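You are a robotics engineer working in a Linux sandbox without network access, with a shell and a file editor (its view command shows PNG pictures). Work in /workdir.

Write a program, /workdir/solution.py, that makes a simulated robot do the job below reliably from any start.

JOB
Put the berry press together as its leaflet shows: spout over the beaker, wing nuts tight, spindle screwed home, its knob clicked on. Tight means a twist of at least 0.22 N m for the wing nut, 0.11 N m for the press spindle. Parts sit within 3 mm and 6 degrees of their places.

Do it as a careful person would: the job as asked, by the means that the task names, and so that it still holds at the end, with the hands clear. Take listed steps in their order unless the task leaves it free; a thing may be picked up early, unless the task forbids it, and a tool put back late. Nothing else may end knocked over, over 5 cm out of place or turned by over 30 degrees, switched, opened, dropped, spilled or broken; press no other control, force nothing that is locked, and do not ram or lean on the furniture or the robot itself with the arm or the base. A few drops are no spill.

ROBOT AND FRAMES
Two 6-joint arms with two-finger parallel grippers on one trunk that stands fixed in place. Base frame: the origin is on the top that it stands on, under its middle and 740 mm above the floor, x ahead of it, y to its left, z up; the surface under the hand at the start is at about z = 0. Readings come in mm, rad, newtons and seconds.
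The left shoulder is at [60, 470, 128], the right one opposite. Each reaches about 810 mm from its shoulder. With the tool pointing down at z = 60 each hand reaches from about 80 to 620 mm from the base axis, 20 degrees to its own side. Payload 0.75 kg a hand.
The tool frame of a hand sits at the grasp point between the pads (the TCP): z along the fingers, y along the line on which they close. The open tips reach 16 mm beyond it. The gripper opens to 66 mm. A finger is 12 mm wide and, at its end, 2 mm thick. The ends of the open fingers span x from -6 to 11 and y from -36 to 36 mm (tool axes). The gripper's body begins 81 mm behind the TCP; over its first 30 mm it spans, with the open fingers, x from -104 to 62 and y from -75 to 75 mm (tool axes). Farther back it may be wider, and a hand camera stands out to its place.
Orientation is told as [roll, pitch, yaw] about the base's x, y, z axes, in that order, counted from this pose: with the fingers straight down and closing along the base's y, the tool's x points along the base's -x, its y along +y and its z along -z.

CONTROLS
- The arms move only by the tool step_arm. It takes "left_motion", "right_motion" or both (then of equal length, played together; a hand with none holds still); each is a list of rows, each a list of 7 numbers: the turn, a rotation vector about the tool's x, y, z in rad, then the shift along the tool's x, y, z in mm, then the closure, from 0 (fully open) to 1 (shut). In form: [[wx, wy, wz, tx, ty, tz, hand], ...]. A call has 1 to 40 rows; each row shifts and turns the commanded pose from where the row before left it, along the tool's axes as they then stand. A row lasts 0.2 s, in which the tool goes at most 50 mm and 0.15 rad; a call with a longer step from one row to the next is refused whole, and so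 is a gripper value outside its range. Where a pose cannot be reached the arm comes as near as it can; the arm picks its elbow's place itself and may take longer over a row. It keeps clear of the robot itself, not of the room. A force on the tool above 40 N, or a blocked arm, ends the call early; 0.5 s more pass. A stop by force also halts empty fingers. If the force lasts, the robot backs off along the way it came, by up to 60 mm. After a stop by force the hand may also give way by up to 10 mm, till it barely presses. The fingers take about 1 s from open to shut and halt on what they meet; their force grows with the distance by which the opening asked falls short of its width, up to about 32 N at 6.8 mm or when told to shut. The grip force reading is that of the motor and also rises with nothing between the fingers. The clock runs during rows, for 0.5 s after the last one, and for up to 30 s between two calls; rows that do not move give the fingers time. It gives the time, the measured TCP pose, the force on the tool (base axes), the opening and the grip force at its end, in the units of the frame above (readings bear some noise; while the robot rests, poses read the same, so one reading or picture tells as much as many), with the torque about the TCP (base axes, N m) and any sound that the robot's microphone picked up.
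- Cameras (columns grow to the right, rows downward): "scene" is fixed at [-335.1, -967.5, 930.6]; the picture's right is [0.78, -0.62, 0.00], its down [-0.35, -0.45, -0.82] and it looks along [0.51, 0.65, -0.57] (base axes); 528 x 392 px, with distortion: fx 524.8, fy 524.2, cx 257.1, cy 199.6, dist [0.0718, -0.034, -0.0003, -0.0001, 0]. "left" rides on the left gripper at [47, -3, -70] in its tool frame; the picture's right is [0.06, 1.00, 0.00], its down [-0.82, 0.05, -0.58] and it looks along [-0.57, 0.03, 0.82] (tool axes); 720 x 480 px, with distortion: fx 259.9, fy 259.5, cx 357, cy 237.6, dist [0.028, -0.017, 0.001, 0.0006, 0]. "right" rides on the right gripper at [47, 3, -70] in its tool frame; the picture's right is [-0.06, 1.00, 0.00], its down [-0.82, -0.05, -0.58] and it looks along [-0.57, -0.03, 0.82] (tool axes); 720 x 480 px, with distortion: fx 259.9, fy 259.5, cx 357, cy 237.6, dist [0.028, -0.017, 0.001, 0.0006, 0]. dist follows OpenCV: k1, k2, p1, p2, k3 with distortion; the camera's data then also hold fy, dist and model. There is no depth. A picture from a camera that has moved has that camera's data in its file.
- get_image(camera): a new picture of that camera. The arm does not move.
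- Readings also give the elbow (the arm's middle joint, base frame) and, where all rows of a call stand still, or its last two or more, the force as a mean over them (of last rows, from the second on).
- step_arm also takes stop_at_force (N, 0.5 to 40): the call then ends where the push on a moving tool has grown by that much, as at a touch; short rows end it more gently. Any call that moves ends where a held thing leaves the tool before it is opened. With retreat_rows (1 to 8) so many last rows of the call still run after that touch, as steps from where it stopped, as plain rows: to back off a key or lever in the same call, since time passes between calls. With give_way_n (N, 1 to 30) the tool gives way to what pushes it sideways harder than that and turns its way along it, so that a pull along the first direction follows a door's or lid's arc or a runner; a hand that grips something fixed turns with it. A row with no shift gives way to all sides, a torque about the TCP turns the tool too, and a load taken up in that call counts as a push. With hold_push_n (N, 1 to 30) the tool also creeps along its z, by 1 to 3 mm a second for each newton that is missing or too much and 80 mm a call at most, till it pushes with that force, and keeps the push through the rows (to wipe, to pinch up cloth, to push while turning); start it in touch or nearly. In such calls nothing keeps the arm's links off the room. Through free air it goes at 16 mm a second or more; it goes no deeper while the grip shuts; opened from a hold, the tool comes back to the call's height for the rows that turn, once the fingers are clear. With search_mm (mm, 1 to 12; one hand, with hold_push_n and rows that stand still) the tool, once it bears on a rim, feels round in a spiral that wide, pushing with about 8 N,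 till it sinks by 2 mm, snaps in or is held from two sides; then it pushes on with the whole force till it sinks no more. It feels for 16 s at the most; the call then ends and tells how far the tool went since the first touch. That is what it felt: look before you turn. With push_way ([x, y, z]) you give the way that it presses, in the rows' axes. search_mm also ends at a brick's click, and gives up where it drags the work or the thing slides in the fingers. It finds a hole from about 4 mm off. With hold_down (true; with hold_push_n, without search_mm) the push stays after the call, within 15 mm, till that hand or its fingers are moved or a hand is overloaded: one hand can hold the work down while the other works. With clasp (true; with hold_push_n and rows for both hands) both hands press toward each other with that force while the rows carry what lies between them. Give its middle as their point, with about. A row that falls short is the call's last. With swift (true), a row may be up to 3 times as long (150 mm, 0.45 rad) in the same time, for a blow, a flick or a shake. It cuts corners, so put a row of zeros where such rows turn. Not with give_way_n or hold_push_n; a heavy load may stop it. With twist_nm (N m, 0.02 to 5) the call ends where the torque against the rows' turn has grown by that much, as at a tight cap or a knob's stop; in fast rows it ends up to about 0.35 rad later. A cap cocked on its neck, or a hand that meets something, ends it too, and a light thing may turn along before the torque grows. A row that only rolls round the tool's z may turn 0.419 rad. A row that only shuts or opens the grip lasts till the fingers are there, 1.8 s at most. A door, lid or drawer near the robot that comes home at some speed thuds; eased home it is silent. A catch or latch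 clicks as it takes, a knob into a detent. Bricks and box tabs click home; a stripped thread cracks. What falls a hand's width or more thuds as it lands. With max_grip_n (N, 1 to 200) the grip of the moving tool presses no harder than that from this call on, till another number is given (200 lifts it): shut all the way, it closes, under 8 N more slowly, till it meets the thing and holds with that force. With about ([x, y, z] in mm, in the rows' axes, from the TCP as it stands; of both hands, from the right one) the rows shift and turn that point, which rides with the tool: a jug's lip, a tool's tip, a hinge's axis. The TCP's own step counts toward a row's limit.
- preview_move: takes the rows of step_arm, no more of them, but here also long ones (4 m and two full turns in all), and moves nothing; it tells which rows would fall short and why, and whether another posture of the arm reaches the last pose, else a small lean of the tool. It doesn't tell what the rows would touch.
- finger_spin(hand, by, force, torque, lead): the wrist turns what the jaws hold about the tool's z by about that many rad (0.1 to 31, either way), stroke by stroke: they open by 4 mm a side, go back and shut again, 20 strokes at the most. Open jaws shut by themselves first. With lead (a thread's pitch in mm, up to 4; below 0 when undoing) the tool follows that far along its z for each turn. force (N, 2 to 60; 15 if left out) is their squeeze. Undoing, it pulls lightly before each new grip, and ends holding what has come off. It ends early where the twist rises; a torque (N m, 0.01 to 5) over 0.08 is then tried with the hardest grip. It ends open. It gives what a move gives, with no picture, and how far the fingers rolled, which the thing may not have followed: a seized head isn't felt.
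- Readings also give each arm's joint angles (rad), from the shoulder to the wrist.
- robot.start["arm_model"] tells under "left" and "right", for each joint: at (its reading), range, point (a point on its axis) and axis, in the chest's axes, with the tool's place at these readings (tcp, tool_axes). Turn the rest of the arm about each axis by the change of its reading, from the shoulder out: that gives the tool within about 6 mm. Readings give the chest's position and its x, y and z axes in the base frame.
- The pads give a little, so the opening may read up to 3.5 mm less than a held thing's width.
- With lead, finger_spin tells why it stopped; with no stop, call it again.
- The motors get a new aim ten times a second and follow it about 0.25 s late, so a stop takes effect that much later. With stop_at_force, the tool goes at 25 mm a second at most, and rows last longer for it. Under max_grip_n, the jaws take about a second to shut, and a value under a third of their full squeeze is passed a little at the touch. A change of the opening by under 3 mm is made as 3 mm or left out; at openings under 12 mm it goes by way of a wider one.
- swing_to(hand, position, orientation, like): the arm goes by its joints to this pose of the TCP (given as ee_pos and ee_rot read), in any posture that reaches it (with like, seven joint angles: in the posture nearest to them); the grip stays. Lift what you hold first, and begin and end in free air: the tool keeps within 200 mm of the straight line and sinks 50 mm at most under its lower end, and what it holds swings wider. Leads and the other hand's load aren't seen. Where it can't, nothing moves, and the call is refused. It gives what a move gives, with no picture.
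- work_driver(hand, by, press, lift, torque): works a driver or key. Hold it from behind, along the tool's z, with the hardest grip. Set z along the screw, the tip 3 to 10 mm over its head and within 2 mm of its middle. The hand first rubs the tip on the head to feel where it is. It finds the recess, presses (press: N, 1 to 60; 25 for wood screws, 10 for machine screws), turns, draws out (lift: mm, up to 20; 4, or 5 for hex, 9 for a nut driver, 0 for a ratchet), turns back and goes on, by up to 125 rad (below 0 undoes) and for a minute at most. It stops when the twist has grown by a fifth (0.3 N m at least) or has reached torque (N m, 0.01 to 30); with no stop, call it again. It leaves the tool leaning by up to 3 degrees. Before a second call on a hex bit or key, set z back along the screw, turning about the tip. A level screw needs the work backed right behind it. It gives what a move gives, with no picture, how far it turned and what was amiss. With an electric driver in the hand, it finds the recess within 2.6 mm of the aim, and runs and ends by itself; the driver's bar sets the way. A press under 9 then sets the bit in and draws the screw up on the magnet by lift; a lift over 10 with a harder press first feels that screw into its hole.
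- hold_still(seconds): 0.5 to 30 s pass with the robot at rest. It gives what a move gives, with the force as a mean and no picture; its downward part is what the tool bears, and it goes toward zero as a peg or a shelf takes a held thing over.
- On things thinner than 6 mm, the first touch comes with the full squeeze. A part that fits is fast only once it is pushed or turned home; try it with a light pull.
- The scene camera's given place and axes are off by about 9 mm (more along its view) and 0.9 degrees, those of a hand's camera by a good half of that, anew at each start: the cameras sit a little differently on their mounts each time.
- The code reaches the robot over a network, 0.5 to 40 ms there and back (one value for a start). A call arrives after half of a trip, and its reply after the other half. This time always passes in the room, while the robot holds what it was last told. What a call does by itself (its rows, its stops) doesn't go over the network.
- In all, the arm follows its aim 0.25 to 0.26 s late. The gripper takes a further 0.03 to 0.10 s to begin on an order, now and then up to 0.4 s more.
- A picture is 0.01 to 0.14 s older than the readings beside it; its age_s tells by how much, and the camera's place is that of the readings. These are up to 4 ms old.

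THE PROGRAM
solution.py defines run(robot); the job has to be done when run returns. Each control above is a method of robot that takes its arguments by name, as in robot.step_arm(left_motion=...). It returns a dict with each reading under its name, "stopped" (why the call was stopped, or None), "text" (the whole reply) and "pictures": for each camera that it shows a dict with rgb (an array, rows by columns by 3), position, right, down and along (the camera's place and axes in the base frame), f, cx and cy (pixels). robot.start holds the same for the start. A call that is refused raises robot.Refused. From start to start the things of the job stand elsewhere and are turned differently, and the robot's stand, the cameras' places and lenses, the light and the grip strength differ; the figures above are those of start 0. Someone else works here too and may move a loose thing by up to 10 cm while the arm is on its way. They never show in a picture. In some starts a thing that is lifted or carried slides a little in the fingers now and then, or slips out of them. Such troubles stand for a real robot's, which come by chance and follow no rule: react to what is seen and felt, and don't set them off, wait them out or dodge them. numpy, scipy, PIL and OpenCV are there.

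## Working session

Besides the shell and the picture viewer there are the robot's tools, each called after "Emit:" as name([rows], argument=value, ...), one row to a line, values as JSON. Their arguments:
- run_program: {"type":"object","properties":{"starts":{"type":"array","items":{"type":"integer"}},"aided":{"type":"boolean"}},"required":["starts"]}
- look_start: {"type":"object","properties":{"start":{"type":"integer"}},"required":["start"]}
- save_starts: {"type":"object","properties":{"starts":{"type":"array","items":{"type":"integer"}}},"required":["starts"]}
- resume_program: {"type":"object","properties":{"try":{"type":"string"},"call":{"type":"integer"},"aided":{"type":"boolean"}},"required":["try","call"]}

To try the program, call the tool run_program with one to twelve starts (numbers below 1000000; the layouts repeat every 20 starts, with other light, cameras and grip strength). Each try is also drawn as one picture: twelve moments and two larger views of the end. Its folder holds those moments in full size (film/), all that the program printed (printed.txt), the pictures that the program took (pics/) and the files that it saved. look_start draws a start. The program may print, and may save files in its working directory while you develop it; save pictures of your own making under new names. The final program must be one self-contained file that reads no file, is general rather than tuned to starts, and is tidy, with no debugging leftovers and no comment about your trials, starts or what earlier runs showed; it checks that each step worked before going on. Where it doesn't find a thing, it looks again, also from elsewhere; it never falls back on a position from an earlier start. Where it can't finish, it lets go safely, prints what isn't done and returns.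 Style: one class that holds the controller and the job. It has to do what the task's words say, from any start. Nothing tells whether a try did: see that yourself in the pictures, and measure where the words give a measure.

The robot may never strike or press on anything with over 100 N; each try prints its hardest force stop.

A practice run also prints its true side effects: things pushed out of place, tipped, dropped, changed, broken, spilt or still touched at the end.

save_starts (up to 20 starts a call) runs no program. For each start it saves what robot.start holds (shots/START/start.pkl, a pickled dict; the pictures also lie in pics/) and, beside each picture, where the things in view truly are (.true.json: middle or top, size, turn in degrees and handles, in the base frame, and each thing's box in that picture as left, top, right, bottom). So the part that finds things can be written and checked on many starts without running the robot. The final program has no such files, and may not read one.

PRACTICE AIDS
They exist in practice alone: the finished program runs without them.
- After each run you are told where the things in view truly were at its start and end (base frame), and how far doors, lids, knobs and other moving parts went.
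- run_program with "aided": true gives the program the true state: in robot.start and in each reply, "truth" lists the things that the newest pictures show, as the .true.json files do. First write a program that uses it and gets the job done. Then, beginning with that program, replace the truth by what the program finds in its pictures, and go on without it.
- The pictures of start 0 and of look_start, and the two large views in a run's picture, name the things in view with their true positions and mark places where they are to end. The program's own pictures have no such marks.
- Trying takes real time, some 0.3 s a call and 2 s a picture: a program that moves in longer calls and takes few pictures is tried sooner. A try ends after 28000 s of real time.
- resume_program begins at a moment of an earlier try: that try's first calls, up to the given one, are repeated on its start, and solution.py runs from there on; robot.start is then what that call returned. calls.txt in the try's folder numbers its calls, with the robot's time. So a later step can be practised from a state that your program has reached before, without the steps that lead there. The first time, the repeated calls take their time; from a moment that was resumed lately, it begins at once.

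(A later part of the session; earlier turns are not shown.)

```bash
cd /workdir && cat src/j_job.py
```

```text
    # ------------------------------------------------------------ taking and placing parts

    def seat_pose(self, seat):
        return pose(apply(self.things[seat.on].pose, seat.at), self.things["stand"].pose[:3, :3])

    def draw_back(self, arm, by=BACK_OFF):
        T = self.tool(arm)
        self.slide(arm, shifted(T, -by * T[:3, 2]), 8, free=False)

    def let_go(self, arm, opening):
        self.set_opening(arm, min(opening, OPEN))
        if arm.held:
            arm.held.pose, arm.held = self.tool(arm) @ arm.held.in_hand, None
        self.draw_back(arm)

    def take(self, thing, plan):
        """Picks a part up and measures how it lies in the hand."""
        arm, opening = plan.arm, min(plan.width + 2 * PICK_PLAY, OPEN)

        def grip_pose(back):
            T = self.above_support(thing.pose @ plan.grip, opening, thing.shape, thing.pose)
            return shifted(T, -back * T[:3, 2])

        self.set_opening(arm, opening)
        self.go(arm, grip_pose(BACK_OFF))
        thing.lost = True
        thing.tried.append(self.goal(arm))
        for back, spread in ((12, doubt(2.5, 4, 4)), (0, doubt(1, 1))):
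            expected = thing.pose
            self.observe(arm, thing, spread)
            if thing.score < POOR_FIT or max(np.divide(gap(expected, thing.pose), (12, 14 * DEG))) > 1:
                raise Trouble(f"the {thing.kind} is not where it was")
            self.slide(arm, grip_pose(back), 8 if back else 4)
        if self.settle(arm, 1.5, tries=2) > 4:
            raise Trouble(f"the hand does not get to the {thing.kind}")
        self.set_opening(arm, 0, KINDS[thing.kind].force)
        if abs(self.width(arm) - plan.width) > 4:
            self.let_go(arm, opening)
            raise Trouble(f"the fingers missed the {thing.kind}")
        T = self.tool(arm)
        thing.in_hand, thing.base, thing.lost, thing.source = inv(T) @ thing.pose, None, False, thing.pose
        thing.in_hand[1, 3] -= apply(thing.in_hand @ plan.grip, TIPS)[1]
        arm.held, arm.plan, arm.grip, arm.misses = thing, plan, self.width(arm), 0
        self.slide(arm, shifted(T, PICK_LIFT * Z), 8, free=False)
        self.check_hold(arm)
        self.observe(arm, thing, doubt(2, 1.5))

    def set_down(self, arm, at):
        """Puts the held part down on the table."""
        thing = arm.held
        self.go(arm, shifted(at, PICK_LIFT * Z) @ inv(thing.in_hand))
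        for height in (10, 0):
            self.check_hold(arm)
            self.observe(arm, thing, doubt(2, 1.5))
            self.slide(arm, shifted(self.above_support(at @ inv(thing.in_hand), arm.grip, thing.shape, at), height * Z), 5)
        self.let_go(arm, arm.plan.width + 2 * PICK_PLAY)
        self.observe(arm, thing, doubt(3, 3))
        thing.lost = thing.score < GOOD_FIT

    def set_back(self, arm):
        if arm.held:
            self.set_down(arm, arm.held.source)

    def holding(self, arm):
        return arm.held is not None and abs(self.width(arm) - arm.grip) < 4

    def check_hold(self, arm):
        if not self.holding(arm):
            raise Trouble(f"the {arm.held.kind} has slipped in the fingers")

    def put(self, arm, seat):
        """Lowers the held part onto its seat, watching both, and lets it go."""
        thing, plan = arm.held, arm.plan
        rot = (inv(self.seat_pose(seat)) @ plan.end)[:3, :3]

        def over_seat(height, aside=(0, 0)):
            return self.seat_pose(seat) @ pose([*aside, height], rot) @ inv(thing.in_hand)

        def offset():
            self.check_hold(arm)
            self.observe(arm, thing, doubt(1.5, 1), at_press=True)
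            return apply(inv(self.seat_pose(seat)), thing.pose[:3, 3])

        def enters():
            """Presses the part lightly on its seat's rim, and wipes it round there if it does not go in."""
            for radius in (0, 1.5, 3):
                height = seat.contact - 6
                self.slide(arm, over_seat(height), 3, free=False)
                if radius:
                    spiral = [radius * np.sin(a / 4) * np.array([np.cos(a), np.sin(a)]) for a in np.linspace(0, 4 * np.pi, 25)]
                    self.follow(arm, [joints_for(arm.shoulder, over_seat(height, aside))[0] for aside in spiral])
                if offset()[2] < seat.contact - 3:
                    return True
            return False

        self.go(arm, over_seat(seat.lift))
        offset()
        for _ in range(3):
            for _ in range(5):
                self.slide(arm, over_seat(seat.contact + 4), 6)
                if np.linalg.norm(offset()[:2]) < seat.play:
                    break
            if enters():
                for height in (-1.5, -5):
                    self.slide(arm, over_seat(height), 4, free=False)
                    if offset()[2] < 2:
                        return self.let_go(arm, plan.width + 2 * PLACE_PLAY)
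            self.slide(arm, over_seat(seat.contact + 8), 6, free=False)
            offset()
        arm.misses += 1
        raise Trouble(f"the {thing.kind} does not go onto its seat")

    def confirm_seat(self, arm, thing, seat):
        """Checks that a part that was let go sits in its place; from then on it belongs to the stand."""
        self.observe(arm, thing, doubt(2, 2), at_press=True)
        off = inv(self.seat_pose(seat)) @ thing.pose
        if thing.score > POOR_FIT and abs(off[2, 3]) < 3 and angle(off[:3, 2], Z) < 6 * DEG:
            thing.pose = self.seat_pose(seat) @ pose(off[:3, 3] * [1, 1, 0], turn(upright(off[:3, 2], Z)) @ off[:3, :3])
            self.observe(arm, thing, doubt(0.05, 1, 2, 0.3), at_press=True)
            if np.linalg.norm(apply(inv(self.seat_pose(seat)), thing.pose[:3, 3])[:2]) < 2.4:
                thing.base, thing.seat, self.clicked = self.things["stand"], seat, False
                return
        thing.lost = thing.score < FAIR_FIT
        raise Trouble(f"the {thing.kind} does not sit in its place")

    def fetch(self, seat):
        """Picks up the loose part that is easiest to bring to a seat. Returns the arm that holds it."""
        loose = [thing for thing in self.things.values() if thing.kind == seat.kind and not thing.base]
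        for thing in loose:
            if thing.pose is None or thing.lost:
                self.locate(thing)
        plans = [(plan, thing) for thing in loose if (plan := self.plan_for(thing, seat))]
        if not plans:
            loose[0].lost, loose[0].tried = True, []
            raise Trouble(f"no grip takes the {seat.kind} to its seat")
        plan, thing = min(plans, key=lambda item: item[0].cost)
        self.take(thing, plan)
        return plan.arm

    def mount(self, seat):
        """Brings a part of the right kind onto a seat."""
        for _ in range(4):
            arm = next((arm for arm in self.arms if arm.held), None) or self.fetch(seat)
            if not arm.plan.halfway:
                break
            self.set_down(arm, arm.plan.end)
        else:
            raise Trouble(f"no grip takes the {seat.kind} to its seat")
        thing = arm.held
        self.put(arm, seat)
        self.confirm_seat(arm, thing, seat)
        return thing

    # ------------------------------------------------------------ screwing and pressing

    def reach_down(self, point, behind):
        """The nearer arm, and its most upright tool orientation with the TCP a distance behind a point."""
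        arm = min(self.arms, key=lambda arm: np.linalg.norm(arm.shoulder - point))
        out = unit((point - arm.shoulder) * [1, 1, 0])
        for lean in np.arange(0, 31) * DEG:
            y, z = np.cross(Z, out), np.sin(lean) * out - np.cos(lean) * Z
            rot = np.c_[np.cross(y, z), y, z]
            if joints_for(arm.shoulder, pose(point - (behind + 28) * z, rot))[1] > 8:
                return arm, rot
        raise Trouble("the press is out of reach")

    def twist(self, arm, T, rows, torque):
        """Rolls the hand on to a pose. Returns whether the given torque stopped it."""
        end = joints_for(arm.shoulder, T)[0]
        stopped = self.play(arm, np.linspace(arm.goal, end, rows + 1)[1:], twist_nm=torque)
        if stopped and "torque" not in stopped:
            raise Trouble(f"the {arm.name} arm was stopped: {stopped}")
        return bool(stopped)

    def roll_back(self, arm, T):
        self.follow(arm, self.sweep(arm, arm.goal, joints_for(arm.shoulder, T)[0], 1.8))

    def height_on_stand(self, arm, part, yaw=0.1):
        """Measures how far a part has been screwed down."""
        self.observe(arm, part, doubt(0.2, 0.25, yaw, 1.5), at_press=True)
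        if part.score < POOR_FIT / 2:
            part.base, part.lost = None, True
            raise Trouble(f"the {part.kind} has come off")
        return apply(inv(self.things["stand"].pose), part.pose[:3, 3])[2]

    def tighten_nut(self, nut):
        """Drives the wings round with the half-open fingers as with a fork, half a turn at a stroke."""
        arm, rot = self.reach_down(apply(nut.pose, 14 * Z), 11)

        def fork(roll, back=0):
            return pose(apply(nut.pose, 14 * Z) - (11 + back) * rot[:, 2], rot @ turn(roll * Z))

        def between_wings():
            x, y, _ = nut.pose[:3, 1] @ rot
            return wrap(np.arctan2(-x, y) + 1.35, np.pi) - 1.35

        self.set_opening(arm, 50)
        self.go(arm, fork(between_wings(), 28))
        self.height_on_stand(arm, nut, 15)
        for _ in range(24):
            self.slide(arm, fork(between_wings()), 8)
            self.set_opening(arm, 24, 15)
            tight = self.twist(arm, fork(2.35), 39, 0.1)
            if tight:
                tight = self.twist(arm, fork(self.joints(arm)[5] + 0.55), 39, NUT_TWIST)
            y = self.tool(arm)[:3, 1]
            nut.pose = pose(nut.pose[:3, 3], turn((np.arctan2(y[1], y[0]) - 33 * DEG) * Z))
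            self.set_opening(arm, 50)
            self.roll_back(arm, fork(between_wings()))
            if self.height_on_stand(arm, nut, 15) < NUT_HOME + 2 and tight:
                return self.draw_back(arm, 28)
        raise Trouble("the wing nut does not tighten")

    def screw_spindle(self, spindle):
        """Turns the spindle by its collar, a third of a turn at a stroke, until it is home and tight."""
        arm, rot = self.reach_down(apply(spindle.pose, COLLAR * Z), 8)

        def grip(roll, back=0):
            return pose(apply(spindle.pose, COLLAR * Z) - (8 + back) * rot[:, 2], rot @ turn(roll * Z))

        self.set_opening(arm, 44)
        self.go(arm, grip(-1, 28))
        self.height_on_stand(arm, spindle)
        snug = False
        for _ in range(30):
            self.slide(arm, grip(-0.4 if snug else -1), 6)
            self.set_opening(arm, 0, 30 if snug else 10)
            if self.width(arm) < 24:
                raise Trouble("the fingers missed the spindle")
            stopped = self.twist(arm, grip(0.4), 39, SPINDLE_TWIST) if snug else self.twist(arm, shifted(grip(1.1), -Z), 18, 0.12)
            tight, snug = snug and stopped, stopped
            self.set_opening(arm, 44)
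            self.roll_back(arm, grip(-0.4 if snug else -1))
            if self.height_on_stand(arm, spindle) < SPINDLE_HOME + 2.5 and tight:
                return self.draw_back(arm, 28)
        raise Trouble("the spindle does not screw home")

    def click_knob(self, knob):
        """Presses on the knob with the shut fingers, harder and harder, until it clicks."""
        arm, rot = self.reach_down(apply(knob.pose, KNOB_TOP * Z), 16)

        def above(height):
            return pose(apply(knob.pose, (KNOB_TOP + height) * Z), rot) @ pose(-TIPS)

        self.set_opening(arm, OPEN)
        self.go(arm, above(20))
        self.height_on_stand(arm, knob)
        self.set_opening(arm, 0, 20)
        self.slide(arm, above(5), 4)
        self.settle(arm, 1.5)
        for push in (14, 22, 30):
            self.play(arm, [], rest=14, hold_push_n=push, push_way=(-Z @ rot).tolist())
            if self.clicked:
                break
        self.sync(arm)
        self.slide(arm, above(22), 6, free=False)
        if not self.clicked:
            raise Trouble("the knob did not click")

    # ------------------------------------------------------------ the job

    def back_out(self, arm):
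        """Moves a hand that is near something to where it has more room."""
        room, hand, T = self.room([arm.held]), self.hand_points(self.width(arm), arm.held), self.tool(arm)
        if self.clearance(room, arm, [self.joints(arm)], hand) < 2 * ROUTE_MARGIN:
            ways = [Z] if arm.held else [-T[:3, 2], Z]
            moves = [(joints_for(arm.shoulder, shifted(T, far * way)), far * way) for way in ways for far in (40, 20)]
            moves = [(self.clearance(room, arm, self.sweep(arm, self.joints(arm), q)[1:], hand), by) for (q, spare), by in moves if spare > 0]
            if moves:
                self.slide(arm, shifted(T, max(moves, key=lambda move: move[0])[1]), 8, free=False)

    def recover(self):
        """Clears the hands after a mishap and looks for what has been lost."""
        for arm in self.arms:
            if arm.held and not self.holding(arm):
                thing, arm.held = arm.held, None
                thing.pose, thing.lost = pose(self.tool(arm)[:3, 3] * [1, 1, 0], thing.source[:3, :3]), True
                self.set_opening(arm, min(arm.plan.width + 2 * PLACE_PLAY, OPEN))
            self.back_out(arm)
            if arm.held and arm.misses > 1:
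                self.set_back(arm)
        for thing in self.things.values():
            if thing.lost:
                self.locate(thing)

    def persist(self, step, subject):
        """Does a step, trying again after mishaps."""
        for attempt in range(ATTEMPTS):
            try:
                if attempt:
                    self.recover()
                return step(subject)
            except Trouble as trouble:
                print(f"The {subject.kind} needs another try: {trouble}")
        raise Trouble(f"the {subject.kind} could not be fitted")

    def clear_away(self, thing):
        """Moves a part that lies so close to the stand that it could not be taken in its turn."""
        arm = next((arm for arm in self.arms if arm.held), None)
        if arm is None and (plan := self.plan_early(thing)):
            self.take(thing, plan)
            arm = plan.arm
        if arm:
            self.set_down(arm, arm.plan.end)

    def assemble(self, seat):
        """Does one step of the leaflet."""
        part = next((thing for thing in self.things.values() if thing.base and thing.seat is seat), None)
        part = part or self.mount(seat)
        fasten = dict(nut=self.tighten_nut, spindle=self.screw_spindle, knob=self.click_knob).get(seat.kind)
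        if fasten:
            fasten(part)

    def run(self):
        steps = list(SEATS)
        try:
            self.take_stock()
            for thing in self.things.values():
                if thing.pose is None and (thing.kind in KINDS or thing.kind == "stand"):
                    self.persist(self.locate, thing)
            for thing in self.things.values():
                if thing.kind in KINDS and gap(thing.pose, self.things["stand"].pose)[0] < 220:
                    self.persist(self.clear_away, thing)
            while steps:
                self.persist(self.assemble, steps[0])
                steps.pop(0)
        except Trouble as trouble:
            print(f"Stopped, as {trouble}. Not done:", ", ".join(seat.kind for seat in steps))
        self.withdraw()

    def withdraw(self):
        """Leaves the hands empty and clear of everything."""
        for arm, action in product(self.arms, (self.back_out, self.set_back, self.park)):
            try:
                action(arm)
            except Trouble as trouble:
                print(f"The {arm.name} arm could not withdraw as planned: {trouble}")


def run(robot):
    PressJob(robot).run()
```

```bash
cd /workdir && cat src/a_geom.py src/b_solids.py src/c_shapes.py
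```

```text
"""Puts the berry press together as its leaflet shows.

The hand cameras survey the table and calibrate the arms. Each part is found by fitting its
known shape to the edges in the pictures, is picked up, measured in the hand, set in its place
and checked. Lengths are in mm, angles in rad, poses are 4 x 4 matrices in the base frame.
"""
from itertools import combinations, product
from types import SimpleNamespace as Record

import cv2
import numpy as np
from scipy import ndimage
from scipy.optimize import least_squares
from scipy.spatial import ConvexHull
from scipy.spatial.transform import Rotation

DEG = np.pi / 180
X, Y, Z = np.eye(3)
HANDS = ("left", "right")


# ---------------------------------------------------------------- poses

def pose(at=(0, 0, 0), rot=None):
    T = np.eye(4)
    T[:3, 3] = at
    if rot is not None:
        T[:3, :3] = rot
    return T


def turn(vector):
    return cv2.Rodrigues(np.asarray(vector, float))[0]


def turn_vector(rot):
    return Rotation.from_matrix(rot[:3, :3]).as_rotvec()


def inv(T):
    return pose(-T[:3, :3].T @ T[:3, 3], T[:3, :3].T)


def apply(T, points):
    return np.asarray(points, float) @ T[:3, :3].T + T[:3, 3]


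def unit(v):
    return v / (np.linalg.norm(v, axis=-1, keepdims=True) + 1e-12)


def shifted(T, by):
    return pose(T[:3, 3] + by, T[:3, :3])


def turned(T, vector, about):
    rot = turn(vector)
    return pose(about + rot @ (T[:3, 3] - about), rot @ T[:3, :3])


def gap(A, B):
    """Distance and angle between two poses."""
    cos = (np.trace(A[:3, :3].T @ B[:3, :3]) - 1) / 2
    return np.linalg.norm(A[:3, 3] - B[:3, 3]), np.arccos(np.clip(cos, -1, 1))


def angle(a, b):
    return np.arccos(np.clip(unit(a) @ unit(b), -1, 1))


def upright(a, b):
    """The smallest turn that takes direction a to direction b."""
    return unit(np.cross(a, b) + 1e-9 * X) * angle(a, b)


def between(A, B, s):
    return pose(A[:3, 3] + s * (B[:3, 3] - A[:3, 3]), A[:3, :3] @ turn(s * turn_vector(inv(A) @ B)))


def wrap(a, period=2 * np.pi):
    return (a + period / 2) % period - period / 2


# ---------------------------------------------------------------- solids
# A solid has a signed distance function and edge samples. A sample is a row of: point, tangent,
# the normals of the two faces that meet there, its length, and whether it is a crease. Creases
# show wherever one of their faces does; other samples only where they form the outline.

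def edge_samples(a, b, n1, n2, crease, step):
    a, b = np.asarray(a, float), np.asarray(b, float)
    length = np.linalg.norm(b - a)
    count = int(length / step + 0.77) or 1
    along = (np.arange(count)[:, None] + 0.5) / count
    return np.c_[a + along * (b - a), np.tile(np.r_[unit(b - a), n1, n2, length / count, crease], (count, 1))]


def polygon_distance(corners, u, v):
    nearest, inside = np.full(u.shape, np.inf), np.zeros(u.shape, bool)
    for (ax, ay), (bx, by) in zip(corners, np.roll(corners, -1, 0)):
        if not ax == bx == 0:
            s = np.clip(((u - ax) * (bx - ax) + (v - ay) * (by - ay)) / ((bx - ax) ** 2 + (by - ay) ** 2), 0, 1)
            nearest = np.minimum(nearest, np.hypot(u - ax - s * (bx - ax), v - ay - s * (by - ay)))
        if ay != by:
            inside ^= ((ay > v) != (by > v)) & (u < ax + (v - ay) * (bx - ax) / (by - ay))
    return np.where(inside, -nearest, nearest)


def outward(corners):
    sides = unit(np.roll(corners, -1, 0) - corners)
    return np.c_[sides[:, 1], -sides[:, 0]]


def placed(samples, distance, T):
    moved = samples.copy()
    moved[:, :3] = apply(T, samples[:, :3])
    moved[:, 3:12] = (samples[:, 3:12].reshape(-1, 3) @ T[:3, :3].T).reshape(-1, 9)
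    return Record(samples=moved, distance=distance and (lambda p: distance(apply(inv(T), p))))


def ring_samples(r, z, n1, n2, crease, step):
    count = max(16, int(2 * np.pi * r / step + 0.27))
    a = (np.arange(count) + 0.5) * 2 * np.pi / count
    out = np.c_[np.cos(a), np.sin(a), 0 * a]
    return np.c_[r * out + z * Z, np.cross(Z, out), n1[0] * out + n1[1] * Z, n2[0] * out + n2[1] * Z,
                 np.full(count, 2 * np.pi * r / count), np.full(count, crease)]


def lathe(profile, T=pose(), step=2.5):
    """A body of revolution; the (radius, height) profile runs anticlockwise."""
    profile = np.array(profile, float)
    normals, samples = outward(profile), []
    for i, (r, z) in enumerate(profile):
        (r2, z2), (nr, nz) = profile[(i + 1) % len(profile)], normals[i]
        if r > 0:
            samples.append(ring_samples(r, z, normals[i - 1], normals[i], normals[i - 1] @ normals[i] < 0.85, step))
        if nr > 0.3:
            count = 24 if r < 15 else 48
            half = np.pi / count
            sides = [[nr * np.cos(half), s * nr * np.sin(half), nz] for s in (-1, 1)]
            limb = edge_samples([r, 0, z], [r2, 0, z2], *sides, False, step)
            samples += [placed(limb, None, pose(rot=turn(2 * half * k * Z))).samples for k in range(count)]
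    return placed(np.vstack(samples),
                  lambda p: polygon_distance(profile, np.hypot(p[:, 0], p[:, 1]), p[:, 2]), T)


def prism(outline, low, high, T=pose(), step=2.5):
    """An anticlockwise outline drawn out along z."""
    outline = np.array(outline, float)
    normals, samples = np.c_[outward(outline), np.zeros(len(outline))], []
    for i, (a, b) in enumerate(zip(outline, np.roll(outline, -1, 0))):
        samples += [edge_samples([*a, low], [*b, low], normals[i], -Z, True, step),
                    edge_samples([*a, high], [*b, high], normals[i], Z, True, step),
                    edge_samples([*a, low], [*a, high], normals[i - 1], normals[i],
                                 normals[i - 1] @ normals[i] < 0.75, step)]

    def distance(p):
        d = np.c_[polygon_distance(outline, p[:, 0], p[:, 1]), np.maximum(low - p[:, 2], p[:, 2] - high)]
        return np.linalg.norm(np.maximum(d, 0), axis=1) + np.minimum(d.max(1), 0)

    return placed(np.vstack(samples), distance, T)


def hull(corners):
    """A convex body that hides things and can be hit, but whose edges are not looked for."""
    planes = ConvexHull(corners).equations
    return Record(samples=np.zeros((0, 14)), corners=np.array(corners, float),
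                  distance=lambda p: (p @ planes[:, :3].T + planes[:, 3]).max(1))


def ring(r, z, T=pose(), face=(0, 1), step=2.5):
    """A circle drawn on a surface."""
    return placed(ring_samples(r, z, face, face, True, step), None, T)


def stroke(a, b, face=Z, T=pose(), step=2.5):
    """A line drawn on a surface."""
    return placed(edge_samples(a, b, face, face, True, step), None, T)


def box(x0, x1, y0, y1, z0, z1):
    return hull(list(product((x0, x1), (y0, y1), (z0, z1))))


def rounded(x0, x1, y0, y1, r):
    centres = [(x1 - r, y1 - r), (x0 + r, y1 - r), (x0 + r, y0 + r), (x1 - r, y0 + r)]
    return [(x + r * np.cos(a), y + r * np.sin(a))
            for k, (x, y) in enumerate(centres) for a in (k + np.linspace(0, 1, 6)) * np.pi / 2]


def shape(*solids, cut=None, cell=1.0):
    """Joins solids into one shape, with a distance grid and a cloud of surface points."""
    def distance(p):
        d = np.min([s.distance(p) for s in solids if s.distance], 0)
        return np.maximum(d, -cut.distance(p)) if cut else d

    samples = np.vstack([s.samples for s in solids])
    samples = samples[abs(distance(samples[:, :3])) < 0.45]
    extent = np.vstack([samples[:, :3]] + [s.corners for s in solids if hasattr(s, "corners")])
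    low, high = extent.min(0), extent.max(0)
    origin = low - 6 * cell
    size = np.ceil((high - low) / cell).astype(int) + 13
    nodes = origin + cell * np.indices(size).reshape(3, -1).T
    grid = np.concatenate([distance(part) for part in np.array_split(nodes, len(nodes) // 20000 + 1)])
    near = abs(grid) < 0.6 * cell
    grid = grid.reshape(size).astype(np.float32)
    normals = unit(np.stack([g.ravel()[near] for g in np.gradient(grid)], 1))
    skin = nodes[near] - grid.ravel()[near, None] * normals
    spacing = np.clip(np.linalg.norm(high - low) / 20, 2.5, 8)
    keep = np.unique(np.floor(skin / spacing).astype(int), axis=0, return_index=True)[1]
    return Record(samples=samples, grid=grid, origin=origin, cell=cell, skin=skin[keep], normals=normals[keep],
                  low=low, high=high, middle=(low + high) / 2,
                  radius=np.linalg.norm(extent - (low + high) / 2, axis=1).max())


def distance_to(body, points):
    """Signed distance of points, given in the shape's own frame."""
    at = (points - body.origin) / body.cell
    inside = np.clip(at, 0, np.array(body.grid.shape) - 1)
    d = ndimage.map_coordinates(body.grid, inside.T, order=1)
    beyond = body.cell * np.linalg.norm(at - inside, axis=1)
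    return np.where(beyond > 0, np.hypot(beyond + 5 * body.cell, np.sqrt(np.maximum(d * d - 25 * body.cell ** 2, 0))), d)


def resting(body, rot, spot):
    """The pose in which a shape, turned as given, lies on a level spot."""
    return pose(spot - rot @ body.middle * [1, 1, 0] - (body.skin @ rot[2]).min() * Z, rot)


def hidden(points, eye, things):
    """Which points have one of the (shape, pose) things between them and the eye."""
    blocked = np.zeros(len(points), bool)
    reach, way = np.linalg.norm(eye - points, axis=1), unit(eye - points)
    for body, T in things:
        to_middle = apply(T, body.middle) - points
        along = (to_middle * way).sum(1)
        half = np.sqrt(np.maximum(body.radius ** 2 - (to_middle ** 2).sum(1) + along ** 2, 0))
        s, end = np.maximum(along - half, 1.2), np.minimum(along + half, reach)
        start, heading = apply(inv(T), points), way @ T[:3, :3]
        active = np.flatnonzero((s < end) & ~blocked)
        for _ in range(60):
            if not len(active):
                break
            d = distance_to(body, start[active] + s[active, None] * heading[active])
            blocked[active[d < -0.35]] = True
            s[active] += np.maximum(d, 1.0) + 0.35
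            active = active[(d >= -0.35) & (s[active] < end[active])]
    return blocked



# ---------------------------------------------------------------- the things and the hand
# A part's frame has its origin under its axis, z up. The stand's origin lies under the axis of
# the press, its posts stand along x and the beaker's ring lies toward -y.

STANDING = turn(np.pi / 2 * X)
POST, RING, SHOULDER, STUD_TOP = 85.0, -96.0, 165.0, 199.0


def stand_shape():
    post = [(0, 11), (7.5, 11), (7.5, SHOULDER), (3.9, SHOULDER), (3.9, STUD_TOP - 2), (1.9, STUD_TOP), (0, STUD_TOP)]
    lug = [(59.7, 62.2), (66.8, 62.2), (66.8, 74), (63.1, 74), (59.7, 68.6)]
    return shape(prism(rounded(-104.2, 104.2, -130, 69.6, 20), 0, 11, step=4),
                 lathe([(23.3, 11), (28, 11), (28, 18), (23.3, 18)], pose(RING * Y)),
                 lathe([(0, 11), (32.7, 11), (21.8, 19), (21.8, 57.2), (67, 57.2), (67, 62.2), (0, 62.2)], step=4),
                 *[lathe(post, pose(x * X), 4) for x in (-POST, POST)],
                 *[prism(lug, -4.7, 4.7, pose(rot=turn((90 + a) * DEG * Z) @ STANDING))
                   for a in (0, 60, -60, 120, -120, 159, -159)], cell=2)


def board_shape():
    corners = np.array([(1, 1), (-1, 1), (-1, -1), (1, -1)])
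    inlay = np.c_[corners * (144.6, 344.6), np.full(4, 9)]
    return shape(prism(corners * (150, 350), 0, 9, step=8),
                 *[stroke(a, b, step=8) for a, b in zip(inlay, np.roll(inlay, 1, 0))], cell=4)


def leaflet_shape():
    face = [(-96.5, -210, 0), (-96.5, 210, 0), (56, 210, 265), (56, -210, 265)]
    return shape(hull(face + [(96.5, -210, 0), (96.5, 210, 0)]),
                 *[stroke(a, b, (-0.87, 0, 0.5), step=8) for a, b in zip(face, np.roll(face, 1, 0))], cell=8)


def pan_shape():
    spout = [(-12.2, 0), (12.2, 0), (12.2, 21), (9.9, 21), (9.9, 4), (-9.9, 4), (-9.9, 21), (-12.2, 21)]
    return shape(lathe([(0, 0), (58, 0), (58, 21), (55, 21), (55, 4), (0, 4)]),
                 lathe([(0, 4), (3.9, 4), (3.9, 18.5), (1.9, 20.5), (0, 20.5)]),
                 prism(spout, 54, 88, pose(rot=STANDING)), cut=box(-9.8, 9.8, -70, -40, 4.1, 30))


def nut_shape():
    wing = [(7, 2.3), (12.9, 4.1), (19.7, 13.1), (17.7, 22), (12, 20.7), (7.1, 12.2)]
    return shape(lathe([(4.3, 0), (8, 0), (8, 11), (4.3, 11)], step=1.5),
                 *[prism(wing, -1.5, 1.5, pose(rot=turn(a * Z) @ STANDING), 1.5) for a in (0, np.pi)], cell=0.5)


def make_shapes():
    return dict(
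        board=board_shape(), leaflet=leaflet_shape(), stand=stand_shape(), pan=pan_shape(), nut=nut_shape(),
        block=shape(prism([(27.4, 27.4), (-27.4, 27.4), (-27.4, -27.4), (27.4, -27.4)], 0, 30), ring(6.6, 30),
                    cut=lathe([(0, 4), (6.6, 4), (6.6, 40), (0, 40)])),
        beaker=shape(lathe([(0, 0), (22, 0), (25, 41.4), (22, 41.4), (19.1, 4), (0, 4)])),
        disc=shape(lathe([(4.4, 0), (37.5, 0), (37.5, 7.3), (11, 7.3), (11, 24), (4.4, 24)]),
                   *[ring(r, 7.3) for r in (16, 19, 23, 26, 30, 33)]),
        basket=shape(lathe([(40, 0), (45.4, 0), (45.4, 70), (40, 70)]),
                     *[ring(45.5, z, face=(1, 0)) for z in (7.4, 18, 51.8, 62.2)]),
        plate=shape(lathe([(0, 0), (37.3, 0), (37.3, 10.5), (11.8, 10.5), (11.8, 60), (9, 60), (9, 62), (0, 62)])),
        bar=shape(prism(rounded(-103, 103, -14.8, 14.8, 10.4), 0, 18),
                  lathe([(0, 18), (12.7, 18), (12.7, 22), (0, 22)]), ring(6.5, 22),
                  *[ring(5, 18, pose(x * X)) for x in (-POST, POST)]),
        spindle=shape(lathe([(0, 0), (3.7, 0), (4.7, 1), (4.7, 19), (5.6, 21.3), (5.6, 58.3), (14.5, 58.3),
                             (14.5, 75.3), (4.9, 75.3), (4.9, 88.5), (3.4, 90), (0, 90)], step=2), cell=0.7),
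        knob=shape(lathe([(0, 0), (25, 0), (27.8, 5.3), (27.8, 15.5), (25.7, 20.9), (0, 23)])),
        finger=shape(hull([(x, y, z) for z, xs, thick in ((16.5, (-2, 8), 2.5), (-35, (-16, 19), 21),
                                                          (-58, (-24, 22), 30), (-76, (-24, 22), 30))
                           for x in xs for y in (0, thick)]), box(0, 25, 4, 34, -66, -46), cell=2),
        palm=shape(box(-42, 18, -76, 76, -108, -75), box(-104, 62, -24, 24, -125, -81),
                   box(-40, 40, -40, 40, -200, -100), cell=5),
        robot=shape(box(-50, 50, -50, 50, 0, 700),
                    *[box(-140, front, y - half, y + half, 0, top) for y in (-470, 470)
                      for front, half, top in ((170, 80, 90), (135, 102, 70), (110, 60, 180))], cell=12))


def grips(at, across, width, depth, yaws=(0,), cost=0.0, down=-Z):
    """Ways to hold a part: the pads close along a direction on a point, their tips a depth beyond it."""
    return [Record(at=turn(a * Z) @ at, across=turn(a * Z) @ across, down=down, width=width, depth=depth, cost=cost) for a in yaws]


ROUND, HALF = np.arange(24) * 15 * DEG, (0, np.pi)


def handling(force, ways, pick_yaws=ROUND, yaws=ROUND, rests=(0,)):
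    """A part's grip force and grips, the turns about its axis that leave it alike and that its seat allows,
    and the tilts in degrees at which it lies still."""
    return Record(force=force, grips=ways, pick_yaws=pick_yaws, yaws=yaws, rests=rests)


KINDS = dict(
    beaker=handling(10, grips(36 * Z, X, 50, 12)),
    pan=handling(30, grips(14 * Z, X, 7.8, 7, ROUND[:12]), [0], [0]),
    disc=handling(25, grips(18 * Z, X, 22, 7)),
    basket=handling(30, grips((42.7, 0, 58), X, 5.4, 11)),
    plate=handling(25, grips(50 * Z, X, 23.6, 11)),
    bar=handling(30, grips(11.5 * Z, Y, 29.6, 8), HALF, HALF),
    nut=handling(20, grips(14 * Z, X, 39.4, 5) + grips(5.5 * Z, Z, 11, -1, cost=0.5, down=Y), HALF, rests=(0, 90)),
    spindle=handling(30, grips(66.8 * Z, X, 28.5, 8) + grips(47 * Z, X, 11.2, 5, cost=0.6), rests=(80,)),
    knob=handling(30, grips(11.5 * Z, X, 55.6, 8)))


def lying(turns, tips=(0,), circle=360):
    """Orientations: tipped about the own x axis by some degrees, then turned in steps about the vertical."""
    return [turn(a * circle / turns * DEG * Z) @ turn(tip * DEG * X) for tip in tips for a in range(turns)]


def looks(colour, turns, tilts=(12, 22)):
    """A colour as logarithms of red over green and green over blue, likely orientations, and tilts on the board's edge."""
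    return Record(colour=colour, turns=turns, tilts=tilts)


FACING_US = [turn(a * DEG * Z) for a in range(-24, 25, 3)]
LOOKS = dict(
    board=looks(None, FACING_US, ()), leaflet=looks(None, FACING_US, ()), stand=looks((0.8, 0.09), lying(60), ()),
    bar=looks((0.8, 0.09), lying(40, circle=180), ()), basket=looks((0.22, 0.34), lying(1)),
    beaker=looks((-0.21, -0.1), lying(1)), block=looks((0.17, 0.35), lying(8, circle=90)),
    disc=looks((0.02, 0.06), lying(1)), pan=looks((0.06, 0.17), lying(36), (9,)), plate=looks((0.14, 0.26), lying(1)),
    knob=looks((0.28, 0.22), lying(1)),
    nut=looks((0.19, 0.58), lying(24, (70, 90, 115, 135)) + lying(12, (0, 180), 180), (25,)),
    spindle=looks((0.01, 0.04), lying(40, (72, 81, 90, 99)), ()))
BOARD_HUE = (0.05, 0.11)
BOARD_TOP, BASE_TOP = 9.0, 20.0
GOOD_FIT, FAIR_FIT, POOR_FIT = 0.42, 0.34, 0.22         # shares of a thing's edges that are found

MARGIN, ROUTE_MARGIN = 3.0, 14.0       # least clearance at the work and on the way
SUNK = 5.5                             # how much lower the table is taken to be in planning
PICK_PLAY, PLACE_PLAY = 8.0, 5.0       # gap between each open finger and the part
PICK_LIFT, BACK_OFF = 40.0, 45.0
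REGRIP_COST = 1.2                      # on the scale of the tool's squared lean
SLIDE = (2.5 * DEG, 7 * DEG, 5 * DEG, 3, 1.2, 3)        # how a held part may turn and shift, in tool axes
POSTURE_DOUBT, READING_DOUBT = 0.3 * DEG, 0.08 * DEG    # joint errors in a new posture and after a look

# Postures of the right arm from which its camera sees the table; the left arm mirrors them.
SURVEY = DEG * np.array([(6, -20, 3, 9, 114, 8), (8, -5, -15, 6, 104, -1), (0, -57, 30, 37, 89, -47),
                         (43, -4, -10, 19, 102, 44), (37, 8, -27, 9, 96, 36), (52, 9, -29, 7, 95, -31),
                         (39, 14, -37, 1, 115, -101), (38, -9, -4, -2, 101, -42), (52, 1, -24, -14, 115, 91)])


def seat(kind, on, at, contact, lift, play=1.0):
    """A part's place on another, the height above it of the first contact and of the approach, and the aim's play."""
    return Record(kind=kind, on=on, at=np.array(at, float), contact=contact, lift=lift, play=play)


SEATS = [seat("beaker", "stand", (0, RING, 11), 7, 22, 0.7), seat("pan", "stand", (0, 0, 62.2), 12, 27),
         seat("disc", "pan", (0, 0, 4), 17, 32), seat("basket", "stand", (0, 0, 66.2), 8, 38),
         seat("plate", "stand", (0, 0, 90), 46, 61), seat("bar", "stand", (0, 0, SHOULDER), 34, 49),
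         seat("nut", "stand", (-POST, 0, 190), 9, 24), seat("nut", "stand", (POST, 0, 190), 9, 24),
         seat("spindle", "bar", (0, 0, 3), 19, 34), seat("knob", "spindle", (0, 0, 76), 14, 29, 0.7)]
NUT_HOME, SPINDLE_HOME = 183.0, 155.5  # heights on the stand
COLLAR, KNOB_TOP = 66.8, 23.0          # heights on the spindle and the knob
NUT_TWIST, SPINDLE_TWIST = 0.31, 0.17  # N m at which the last slow turn ends
ATTEMPTS = 7
```

```bash
cd /workdir && cat src/d_arm.py src/f_control.py src/h_see.py
```

```text
# ---------------------------------------------------------------- arm kinematics
# Joint angles turn right-handed about z, y, y, x, y, x; at zero the upper arm stands upright and
# the forearm and the tool point ahead.

UPPER_ARM, FOREARM, HAND_LENGTH = np.array([59.55, 0, 300]), 300.0, 199.9
TOOL_AXES = np.array([[0, 0, 1.0], [0, 1, 0], [-1, 0, 0]])
OPEN, TIPS = 66.0, np.array([2.7, 0, 16.5])      # the widest opening; the point between the fingertips
DOWN = np.diag([-1.0, 1, -1])
JOINT_LOW = np.array([-3.0, -1.76, -1.47, -2.98, 0.25, -2.98])
JOINT_HIGH = np.array([3.0, 1.16, 1.45, 2.98, 2.13, 2.98])


def chain(shoulder, q):
    """The tool's pose, and the direction of and a point on each joint's axis."""
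    r1 = turn(q[0] * Z)
    r2 = r1 @ turn(q[1] * Y)
    r3 = r2 @ turn(q[2] * Y)
    r4 = r3 @ turn(q[3] * X)
    r6 = r4 @ turn(q[4] * Y) @ turn(q[5] * X)
    elbow = shoulder + r2 @ UPPER_ARM
    wrist = elbow + FOREARM * r3[:, 0]
    return (pose(wrist + HAND_LENGTH * r6[:, 0], r6 @ TOOL_AXES),
            np.array([Z, r1[:, 1], r1[:, 1], r3[:, 0], r4[:, 1], r6[:, 0]]),
            np.array([shoulder, shoulder, elbow, wrist, wrist, wrist]))


def joints_for(shoulder, T):
    """Joint angles for a tool pose, and the reach to spare (below 0: too far)."""
    wrist = T[:3, 3] - HAND_LENGTH * T[:3, 2] - shoulder
    upper, bend = np.linalg.norm(UPPER_ARM), np.arctan2(UPPER_ARM[0], UPPER_ARM[2])
    spare = upper + FOREARM - np.linalg.norm(wrist)
    d = np.clip(upper + FOREARM - spare, 50, upper + FOREARM - 1e-3)
    q1 = np.arctan2(wrist[1], wrist[0])
    q2 = (np.arctan2(np.hypot(*wrist[:2]), wrist[2]) - bend
          - np.arccos((upper ** 2 + d ** 2 - FOREARM ** 2) / (2 * upper * d)))
    q3 = np.pi / 2 + bend - np.arccos((upper ** 2 + FOREARM ** 2 - d ** 2) / (2 * upper * FOREARM))
    m = (turn(q1 * Z) @ turn((q2 + q3) * Y)).T @ T[:3, :3] @ TOOL_AXES.T
    return np.array([q1, q2, q3, np.arctan2(m[1, 0], -m[2, 0]), np.arccos(np.clip(m[0, 0], -1, 1)),
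                     np.arctan2(m[0, 1], m[0, 2])]), spare


def twists(axes, points):
    """Columns of (turn, shift at the origin) for turns about the given axes."""
    return np.vstack([axes.T, np.cross(points, axes).T])


def free_twists(axes, point):
    """Columns for three turns about a point and three shifts, all along the given axes."""
    return np.c_[twists(axes, np.tile(point, (3, 1))), np.vstack([np.zeros((3, 3)), axes.T])]


def twisted(T, twist, near):
    """A pose after a small twist, which is exact near the given point."""
    return shifted(turned(T, twist[:3], near), twist[3:] + np.cross(twist[:3], near))


def reach_cost(q, spare):
    """How awkward a posture is; infinite beyond the arm's limits."""
    margin = np.minimum(q - JOINT_LOW, JOINT_HIGH - q).min()
    if spare < 6 or margin < 0:
        return np.inf
    return max(0, 1 - spare / 40) ** 2 + max(0, 1 - margin / 0.3) ** 2 + 0.05 * q[3] ** 2 + 0.02 * q[5] ** 2


def servo_lead(shoulder, q, way):
    """How far the motors' aim has to lie ahead of the soft joints, against friction and weight."""
    T, axes, points = chain(shoulder, q)
    lever = (axes * np.cross(T[:3, 3] - 110 * T[:3, 2] - points, -Z)).sum(1) / 100
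    friction = np.array([0.16, 0.05 + 0.16 * abs(lever[1]), 0.38, 0.13, 0.14, 0.18])
    return (way * friction - lever * [0, 0.25, 0.12, 0.55, 0.46, 0]) * DEG


def eased(count):
    """Fractions of a move that starts and ends gently."""
    return (1 - np.cos(np.pi * np.arange(1, count + 1) / count)) / 2


class Trouble(Exception):
    """A step did not work as planned."""


class PressJob:
    """The controller of both arms and the job that they do."""

    def __init__(self, robot):
        self.robot, self.reading = robot, robot.start
        self.shapes = make_shapes()
        self.arms = [self.new_arm("left", 1), self.new_arm("right", -1)]
        self.things = {name: Record(name=name, kind=kind, shape=self.shapes[kind], pose=None, base=None, lost=False, tried=[])
                       for kind in LOOKS for name in ([kind, "other nut"] if kind == "nut" else [kind])}
        self.matches, self.clicked = [], False

    def new_arm(self, name, side):
        """An arm's state. Its joint offsets and its camera's mount are calibrated from pictures."""
        picture = self.robot.start["pictures"][name]
        rot = Rotation.from_euler("xyz", self.reading[name + "_ee_rot"]).as_matrix() @ DOWN
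        camera = Rotation.from_matrix(np.c_[picture["right"], picture["down"], picture["along"]]).as_matrix()
        return Record(name=name, side=side, shoulder=np.array([60, 470 * side, 128.0]),
                      signs=np.array([-side, 1, 1, -side, 1, -side]), offsets=np.zeros(6),
                      mount=pose([47.2, -2.84 * side, -70], rot.T @ camera), aim=None, goal=None,
                      way=np.zeros(6), lead=np.zeros((2, 6)), noise=np.zeros(6), doubt=POSTURE_DOUBT, closure=0.0, held=None, cast=np.zeros(2))

    # ------------------------------------------------------------ moving

    def call(self, control, **arguments):
        self.reading = getattr(self.robot, control)(**arguments)
        self.clicked |= "heard: snap" in self.reading["text"]
        return self.reading["stopped"]

    def read_joints(self, arm):
        angles = np.array(self.reading[arm.name + "_joint angles"])
        return angles[[0, 1, 3, 4, 5, 6]] * arm.signs - [0, 0, np.pi / 2, 0, 0, 0]

    def joints(self, arm):
        return self.read_joints(arm) + arm.offsets + arm.noise

    def tool(self, arm):
        return chain(arm.shoulder, self.joints(arm))[0]

    def goal(self, arm):
        return chain(arm.shoulder, arm.goal)[0]

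    def width(self, arm):
        return self.reading[arm.name + "_width"]

    def aim_for(self, arm, q):
        learned = (arm.lead[0] * (1 - arm.way) + arm.lead[1] * (1 + arm.way)) / 2
        return chain(arm.shoulder, q - arm.offsets - arm.noise + learned + servo_lead(arm.shoulder, q, arm.way))[0]

    def rebase(self, arm):
        """Takes up the arm's present pose after a stop, which sets its command to that pose."""
        arm.goal, arm.way = self.joints(arm), np.zeros(6)
        arm.aim = chain(arm.shoulder, self.read_joints(arm))[0]

    def sync(self, arm):
        """Sets the commanded pose, on which all rows build, to the pose that the arm has."""
        self.rebase(arm)
        arm.aim = self.aim_for(arm, arm.goal)
        try:
            self.call("swing_to", hand=arm.name, position=arm.aim[:3, 3].tolist(),
                      orientation=Rotation.from_matrix(arm.aim[:3, :3] @ DOWN).as_euler("xyz").tolist(),
                      like=list(self.reading[arm.name + "_joint angles"]))
        except self.robot.Refused:
            self.rebase(arm)

    def play(self, arm, path, rest=1, **options):
        """Follows a path of true joint angles. Returns why it was stopped, if it was."""
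        rows = []
        for q in path:
            arm.way = np.clip(arm.way + (q - arm.goal) / 0.0008, -1, 1)
            aim = self.aim_for(arm, q)
            count = int(max(np.divide(gap(arm.aim, aim), (48, 0.145)))) + 1
            for left in range(count, 0, -1):
                following = between(arm.aim, aim, 1 / left)
                step = inv(arm.aim) @ following
                rows.append([*turn_vector(step), *step[:3, 3], arm.closure])
                arm.aim = following
            arm.goal = q
        rows += [[0] * 6 + [arm.closure]] * rest
        for first in range(0, len(rows), 40):
            motion = np.array(rows[first:first + 40], float).tolist()
            stopped = self.call("step_arm", **{arm.name + "_motion": motion}, **options)
            if stopped:
                self.rebase(arm)
                return stopped
        if len(path) and max(np.divide(gap(self.tool(arm), self.goal(arm)), (25, 7 * DEG))) > 1:
            self.sync(arm)
            return "it fell short of its aim"
        return None

    def sweep(self, arm, start, end, pace=1.0):
        """The path from one set of joint angles to another."""
        marks = [chain(arm.shoulder, q)[0] for q in np.linspace(start, end, 6)]
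        rows = sum(max(np.divide(gap(a, b), (30, 0.09))) for a, b in zip(marks, marks[1:]))
        return [start + s * (end - start) for s in eased(int(rows / pace) + 2)]

    def line(self, arm, start, end, step=12.0):
        """The path on which the tool goes straight from one pose to another."""
        rows = int(max(np.divide(gap(start, end), (step, step / 200)))) + 2
        path = [joints_for(arm.shoulder, between(start, end, s)) for s in eased(rows)]
        if min(spare for _, spare in path) < -2 or abs(np.diff([q for q, _ in path], axis=0)).max() > 1:
            raise Trouble("a straight move is out of reach")
        return [q for q, _ in path]

    def follow(self, arm, path, **options):
        stopped = self.play(arm, path, **options)
        if stopped:
            raise Trouble(f"the {arm.name} arm was stopped: {stopped}")

    def slide(self, arm, T, step=12.0, free=True):
        """Moves the tool straight to a pose. Free moves teach how far each motor has to lead its joint."""
        start = arm.goal = self.joints(arm)
        self.follow(arm, self.line(arm, self.goal(arm), T, step))
        if free:
            miss, moved = arm.goal - self.joints(arm), self.joints(arm) - start
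            telling = (abs(arm.way) == 1) & ((moved * arm.way > 0.1 * DEG) | (miss * arm.way > 0))
            arm.lead = np.clip(arm.lead + telling * miss * (0.5 + 0.25 * np.outer((-1, 1), arm.way)), -1.5 * DEG, 1.5 * DEG)

    def settle(self, arm, within, tries=4):
        """Repeats the last move until the tool is close to its goal. Returns how far off it stays."""
        T = self.goal(arm)
        for _ in range(tries):
            if gap(self.tool(arm), T)[0] > within:
                self.slide(arm, T)
        return gap(self.tool(arm), T)[0]

    def set_opening(self, arm, opening, force=200):
        arm.closure = float(np.clip(1 - opening / OPEN, 0, 1))
        self.play(arm, [], rest=2 if opening else 4, max_grip_n=force)

    # ------------------------------------------------------------ seeing

    def look(self, arm):
        picture = self.robot.get_image(camera=arm.name)["pictures"][arm.name]
        view = new_view(picture, arm=arm, read=self.read_joints(arm), noise=arm.noise, opening=self.width(arm))
        self.locate_view(view)
        if arm.held:
            arm.held.pose = view.tool @ arm.held.in_hand
        return view

    def locate_view(self, view):
        arm = view.arm
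        view.tool, axes, points = chain(arm.shoulder, view.read + arm.offsets + view.noise)
        view.twists, view.camera = twists(axes, points), view.tool @ arm.mount
        view.fingers = [(self.shapes["finger"], view.tool @ pose(side * (view.opening / 2 - 0.5) * Y, np.diag([1, side, 1])))
                        for side in (1, -1)]

    def edges_of(self, view, thing, reach):
        others = self.bodies([thing, self.things.get("board")]) + view.fingers
        return find_edges(view, outline(view, thing.shape, thing.pose, others), reach)

    def adjust(self, views, doubts, sigmas=(4, 2, 1.2, 0.8), matches=(), noise=0.15 * DEG):
        """Fits things and cameras to the edges in the views; with matches, also the arms' calibration.

        doubts lists (thing, spread): how far it may turn about and shift along the base axes. A
        thing that is mounted or held moves along with the stand or the hand. Each thing gets a
        score, the share of its edges that were found, and the views' joint errors are corrected.
        """
        spreads = []

        def unknowns(spread):
            spreads.append(np.broadcast_to(spread, 6))
            return slice(6 * len(spreads) - 6, 6 * len(spreads))

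        for view in views:
            view.slot = unknowns(noise)
        slots = {thing.name: unknowns(spread) for thing, spread in doubts}
        calibrated = [(arm, unknowns(3 * DEG), unknowns([0.5 * DEG] * 3 + [5] * 3)) for arm in self.arms if matches]
        x, stiffness = np.zeros(6 * len(spreads)), np.concatenate(spreads) ** -2.0

        def camera_motion(view):
            J = np.zeros((6, len(x)))
            J[:, view.slot] = view.twists
            for arm, offsets, mount in calibrated:
                if arm is view.arm:
                    J[:, offsets], J[:, mount] = view.twists, free_twists(view.camera[:3, :3].T, view.camera[:3, 3])
            return J

        def thing_motion(thing):
            J = np.zeros((6, len(x)))
            for mover in (thing, thing.base):
                if mover is not None and mover.name in slots:
                    J[:, slots[mover.name]] = free_twists(np.eye(3), apply(mover.pose, mover.shape.middle))
            return J + sum(camera_motion(view) for view in views if view.arm.held is thing)

        for sigma in sigmas:
            sights = [(view, thing, self.edges_of(view, thing, int(2 * sigma + 2))) for view in views for thing, _ in doubts]
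            for _ in range(3):
                H, g = np.diag(stiffness), -stiffness * x
                cameras = {id(view): camera_motion(view) for view in views}
                motions = {name: thing_motion(thing) for name, thing in self.things.items() if thing.base or name in slots}
                terms = [(motions[thing.name] - cameras[id(view)], *edge_equations(view, edges, thing.pose, sigma)[:2])
                         for view, thing, edges in sights if len(edges.local)]
                terms += [(cameras[id(match.first)] - cameras[id(match.second)], *ray_equations(match, sigma)) for match in matches]
                for J, h, b in terms:
                    H += J.T @ h @ J
                    g += J.T @ b
                step = np.linalg.solve(H, g)
                x = x + step
                for name, J in motions.items():
                    thing = self.things[name]
                    thing.pose = twisted(thing.pose, J @ step, apply(thing.pose, thing.shape.middle))
                for arm, offsets, mount in calibrated:
                    arm.offsets = arm.offsets + step[offsets]
                    arm.mount = arm.mount @ pose(step[mount][3:], turn(step[mount][:3]))
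                for view in views:
                    view.noise = view.noise + step[view.slot]
                    self.locate_view(view)
        variance = np.diag(np.linalg.inv(H))
        for thing, _ in doubts:
            found = [(edges.weight @ edge_equations(view, edges, thing.pose, 1)[2], edges.weight.sum())
                     for view, seen, edges in sights if seen is thing and len(edges.local)]
            agreeing, thing.evidence = np.sum([(0, 0), *found], 0)
            thing.score, thing.spread = agreeing / (thing.evidence + 3), np.sqrt(variance[slots[thing.name]])

    def base_edges(self, view, things, most=320):
        """A thinned set of the things' edge samples, in the base frame."""
        parts = [(thing.pose, self.edges_of(view, thing, 1)) for thing in things]
        edges = Record(local=np.vstack([apply(T, part.local) for T, part in parts]),
                       normals=np.vstack([part.normals for _, part in parts]),
                       weight=np.concatenate([part.weight for _, part in parts]))
        every = len(edges.local) // most + 1
        return Record(local=edges.local[::every], normals=edges.normals[::every], weight=every * edges.weight[::every])

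    def catch_up(self, view, thing, spread):
        """Moves a thing to where it fits the picture best. A held one slides about the fingertips."""
        edges, middle = self.base_edges(view, [thing]), apply(thing.pose, thing.shape.middle)
        motions = free_twists(np.eye(3), middle)
        if view.arm.held is thing:
            motions, spread = free_twists(view.tool[:3, :3].T, apply(view.tool, TIPS - 8 * Z)), np.array(SLIDE)
        if len(edges.local) > 10:
            thing.pose = twisted(thing.pose, motions @ best_fit(view, edges, motions, spread, 24), middle)

    def observe(self, arm, thing, spread, at_press=False):
        """Takes a picture and corrects a thing by it; at the press, against the stand and its parts."""
        view, stand = self.look(arm), self.things["stand"]
        press = [(part, doubt(0.05, 0.25)) for part in self.things.values() if part.base and part is not thing]
        press = [(stand, doubt(0.03, 0.4, 0.1, 0.1))] + press if at_press else []
        edges = press and self.base_edges(view, [part for part, _ in press] + [thing] * bool(thing.base))
        if edges and len(edges.local) > 20:
            view.noise = view.noise + best_fit(view, edges, -view.twists, np.full(6, arm.doubt), 10)
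            self.locate_view(view)
            if arm.held:
                arm.held.pose = view.tool @ arm.held.in_hand
        self.catch_up(view, thing, spread)
        self.adjust([view], [(thing, spread)] + press, (2, 1.2, 0.8), noise=READING_DOUBT)
        arm.goal, arm.noise, arm.doubt = arm.goal + view.noise - arm.noise, view.noise, READING_DOUBT
        if arm.held:
            arm.held.in_hand = inv(view.tool) @ arm.held.pose
        if at_press and stand.evidence > 60 and stand.score < POOR_FIT:
            stand.lost = True
            raise Trouble("the stand is not where it was")
        return view
```

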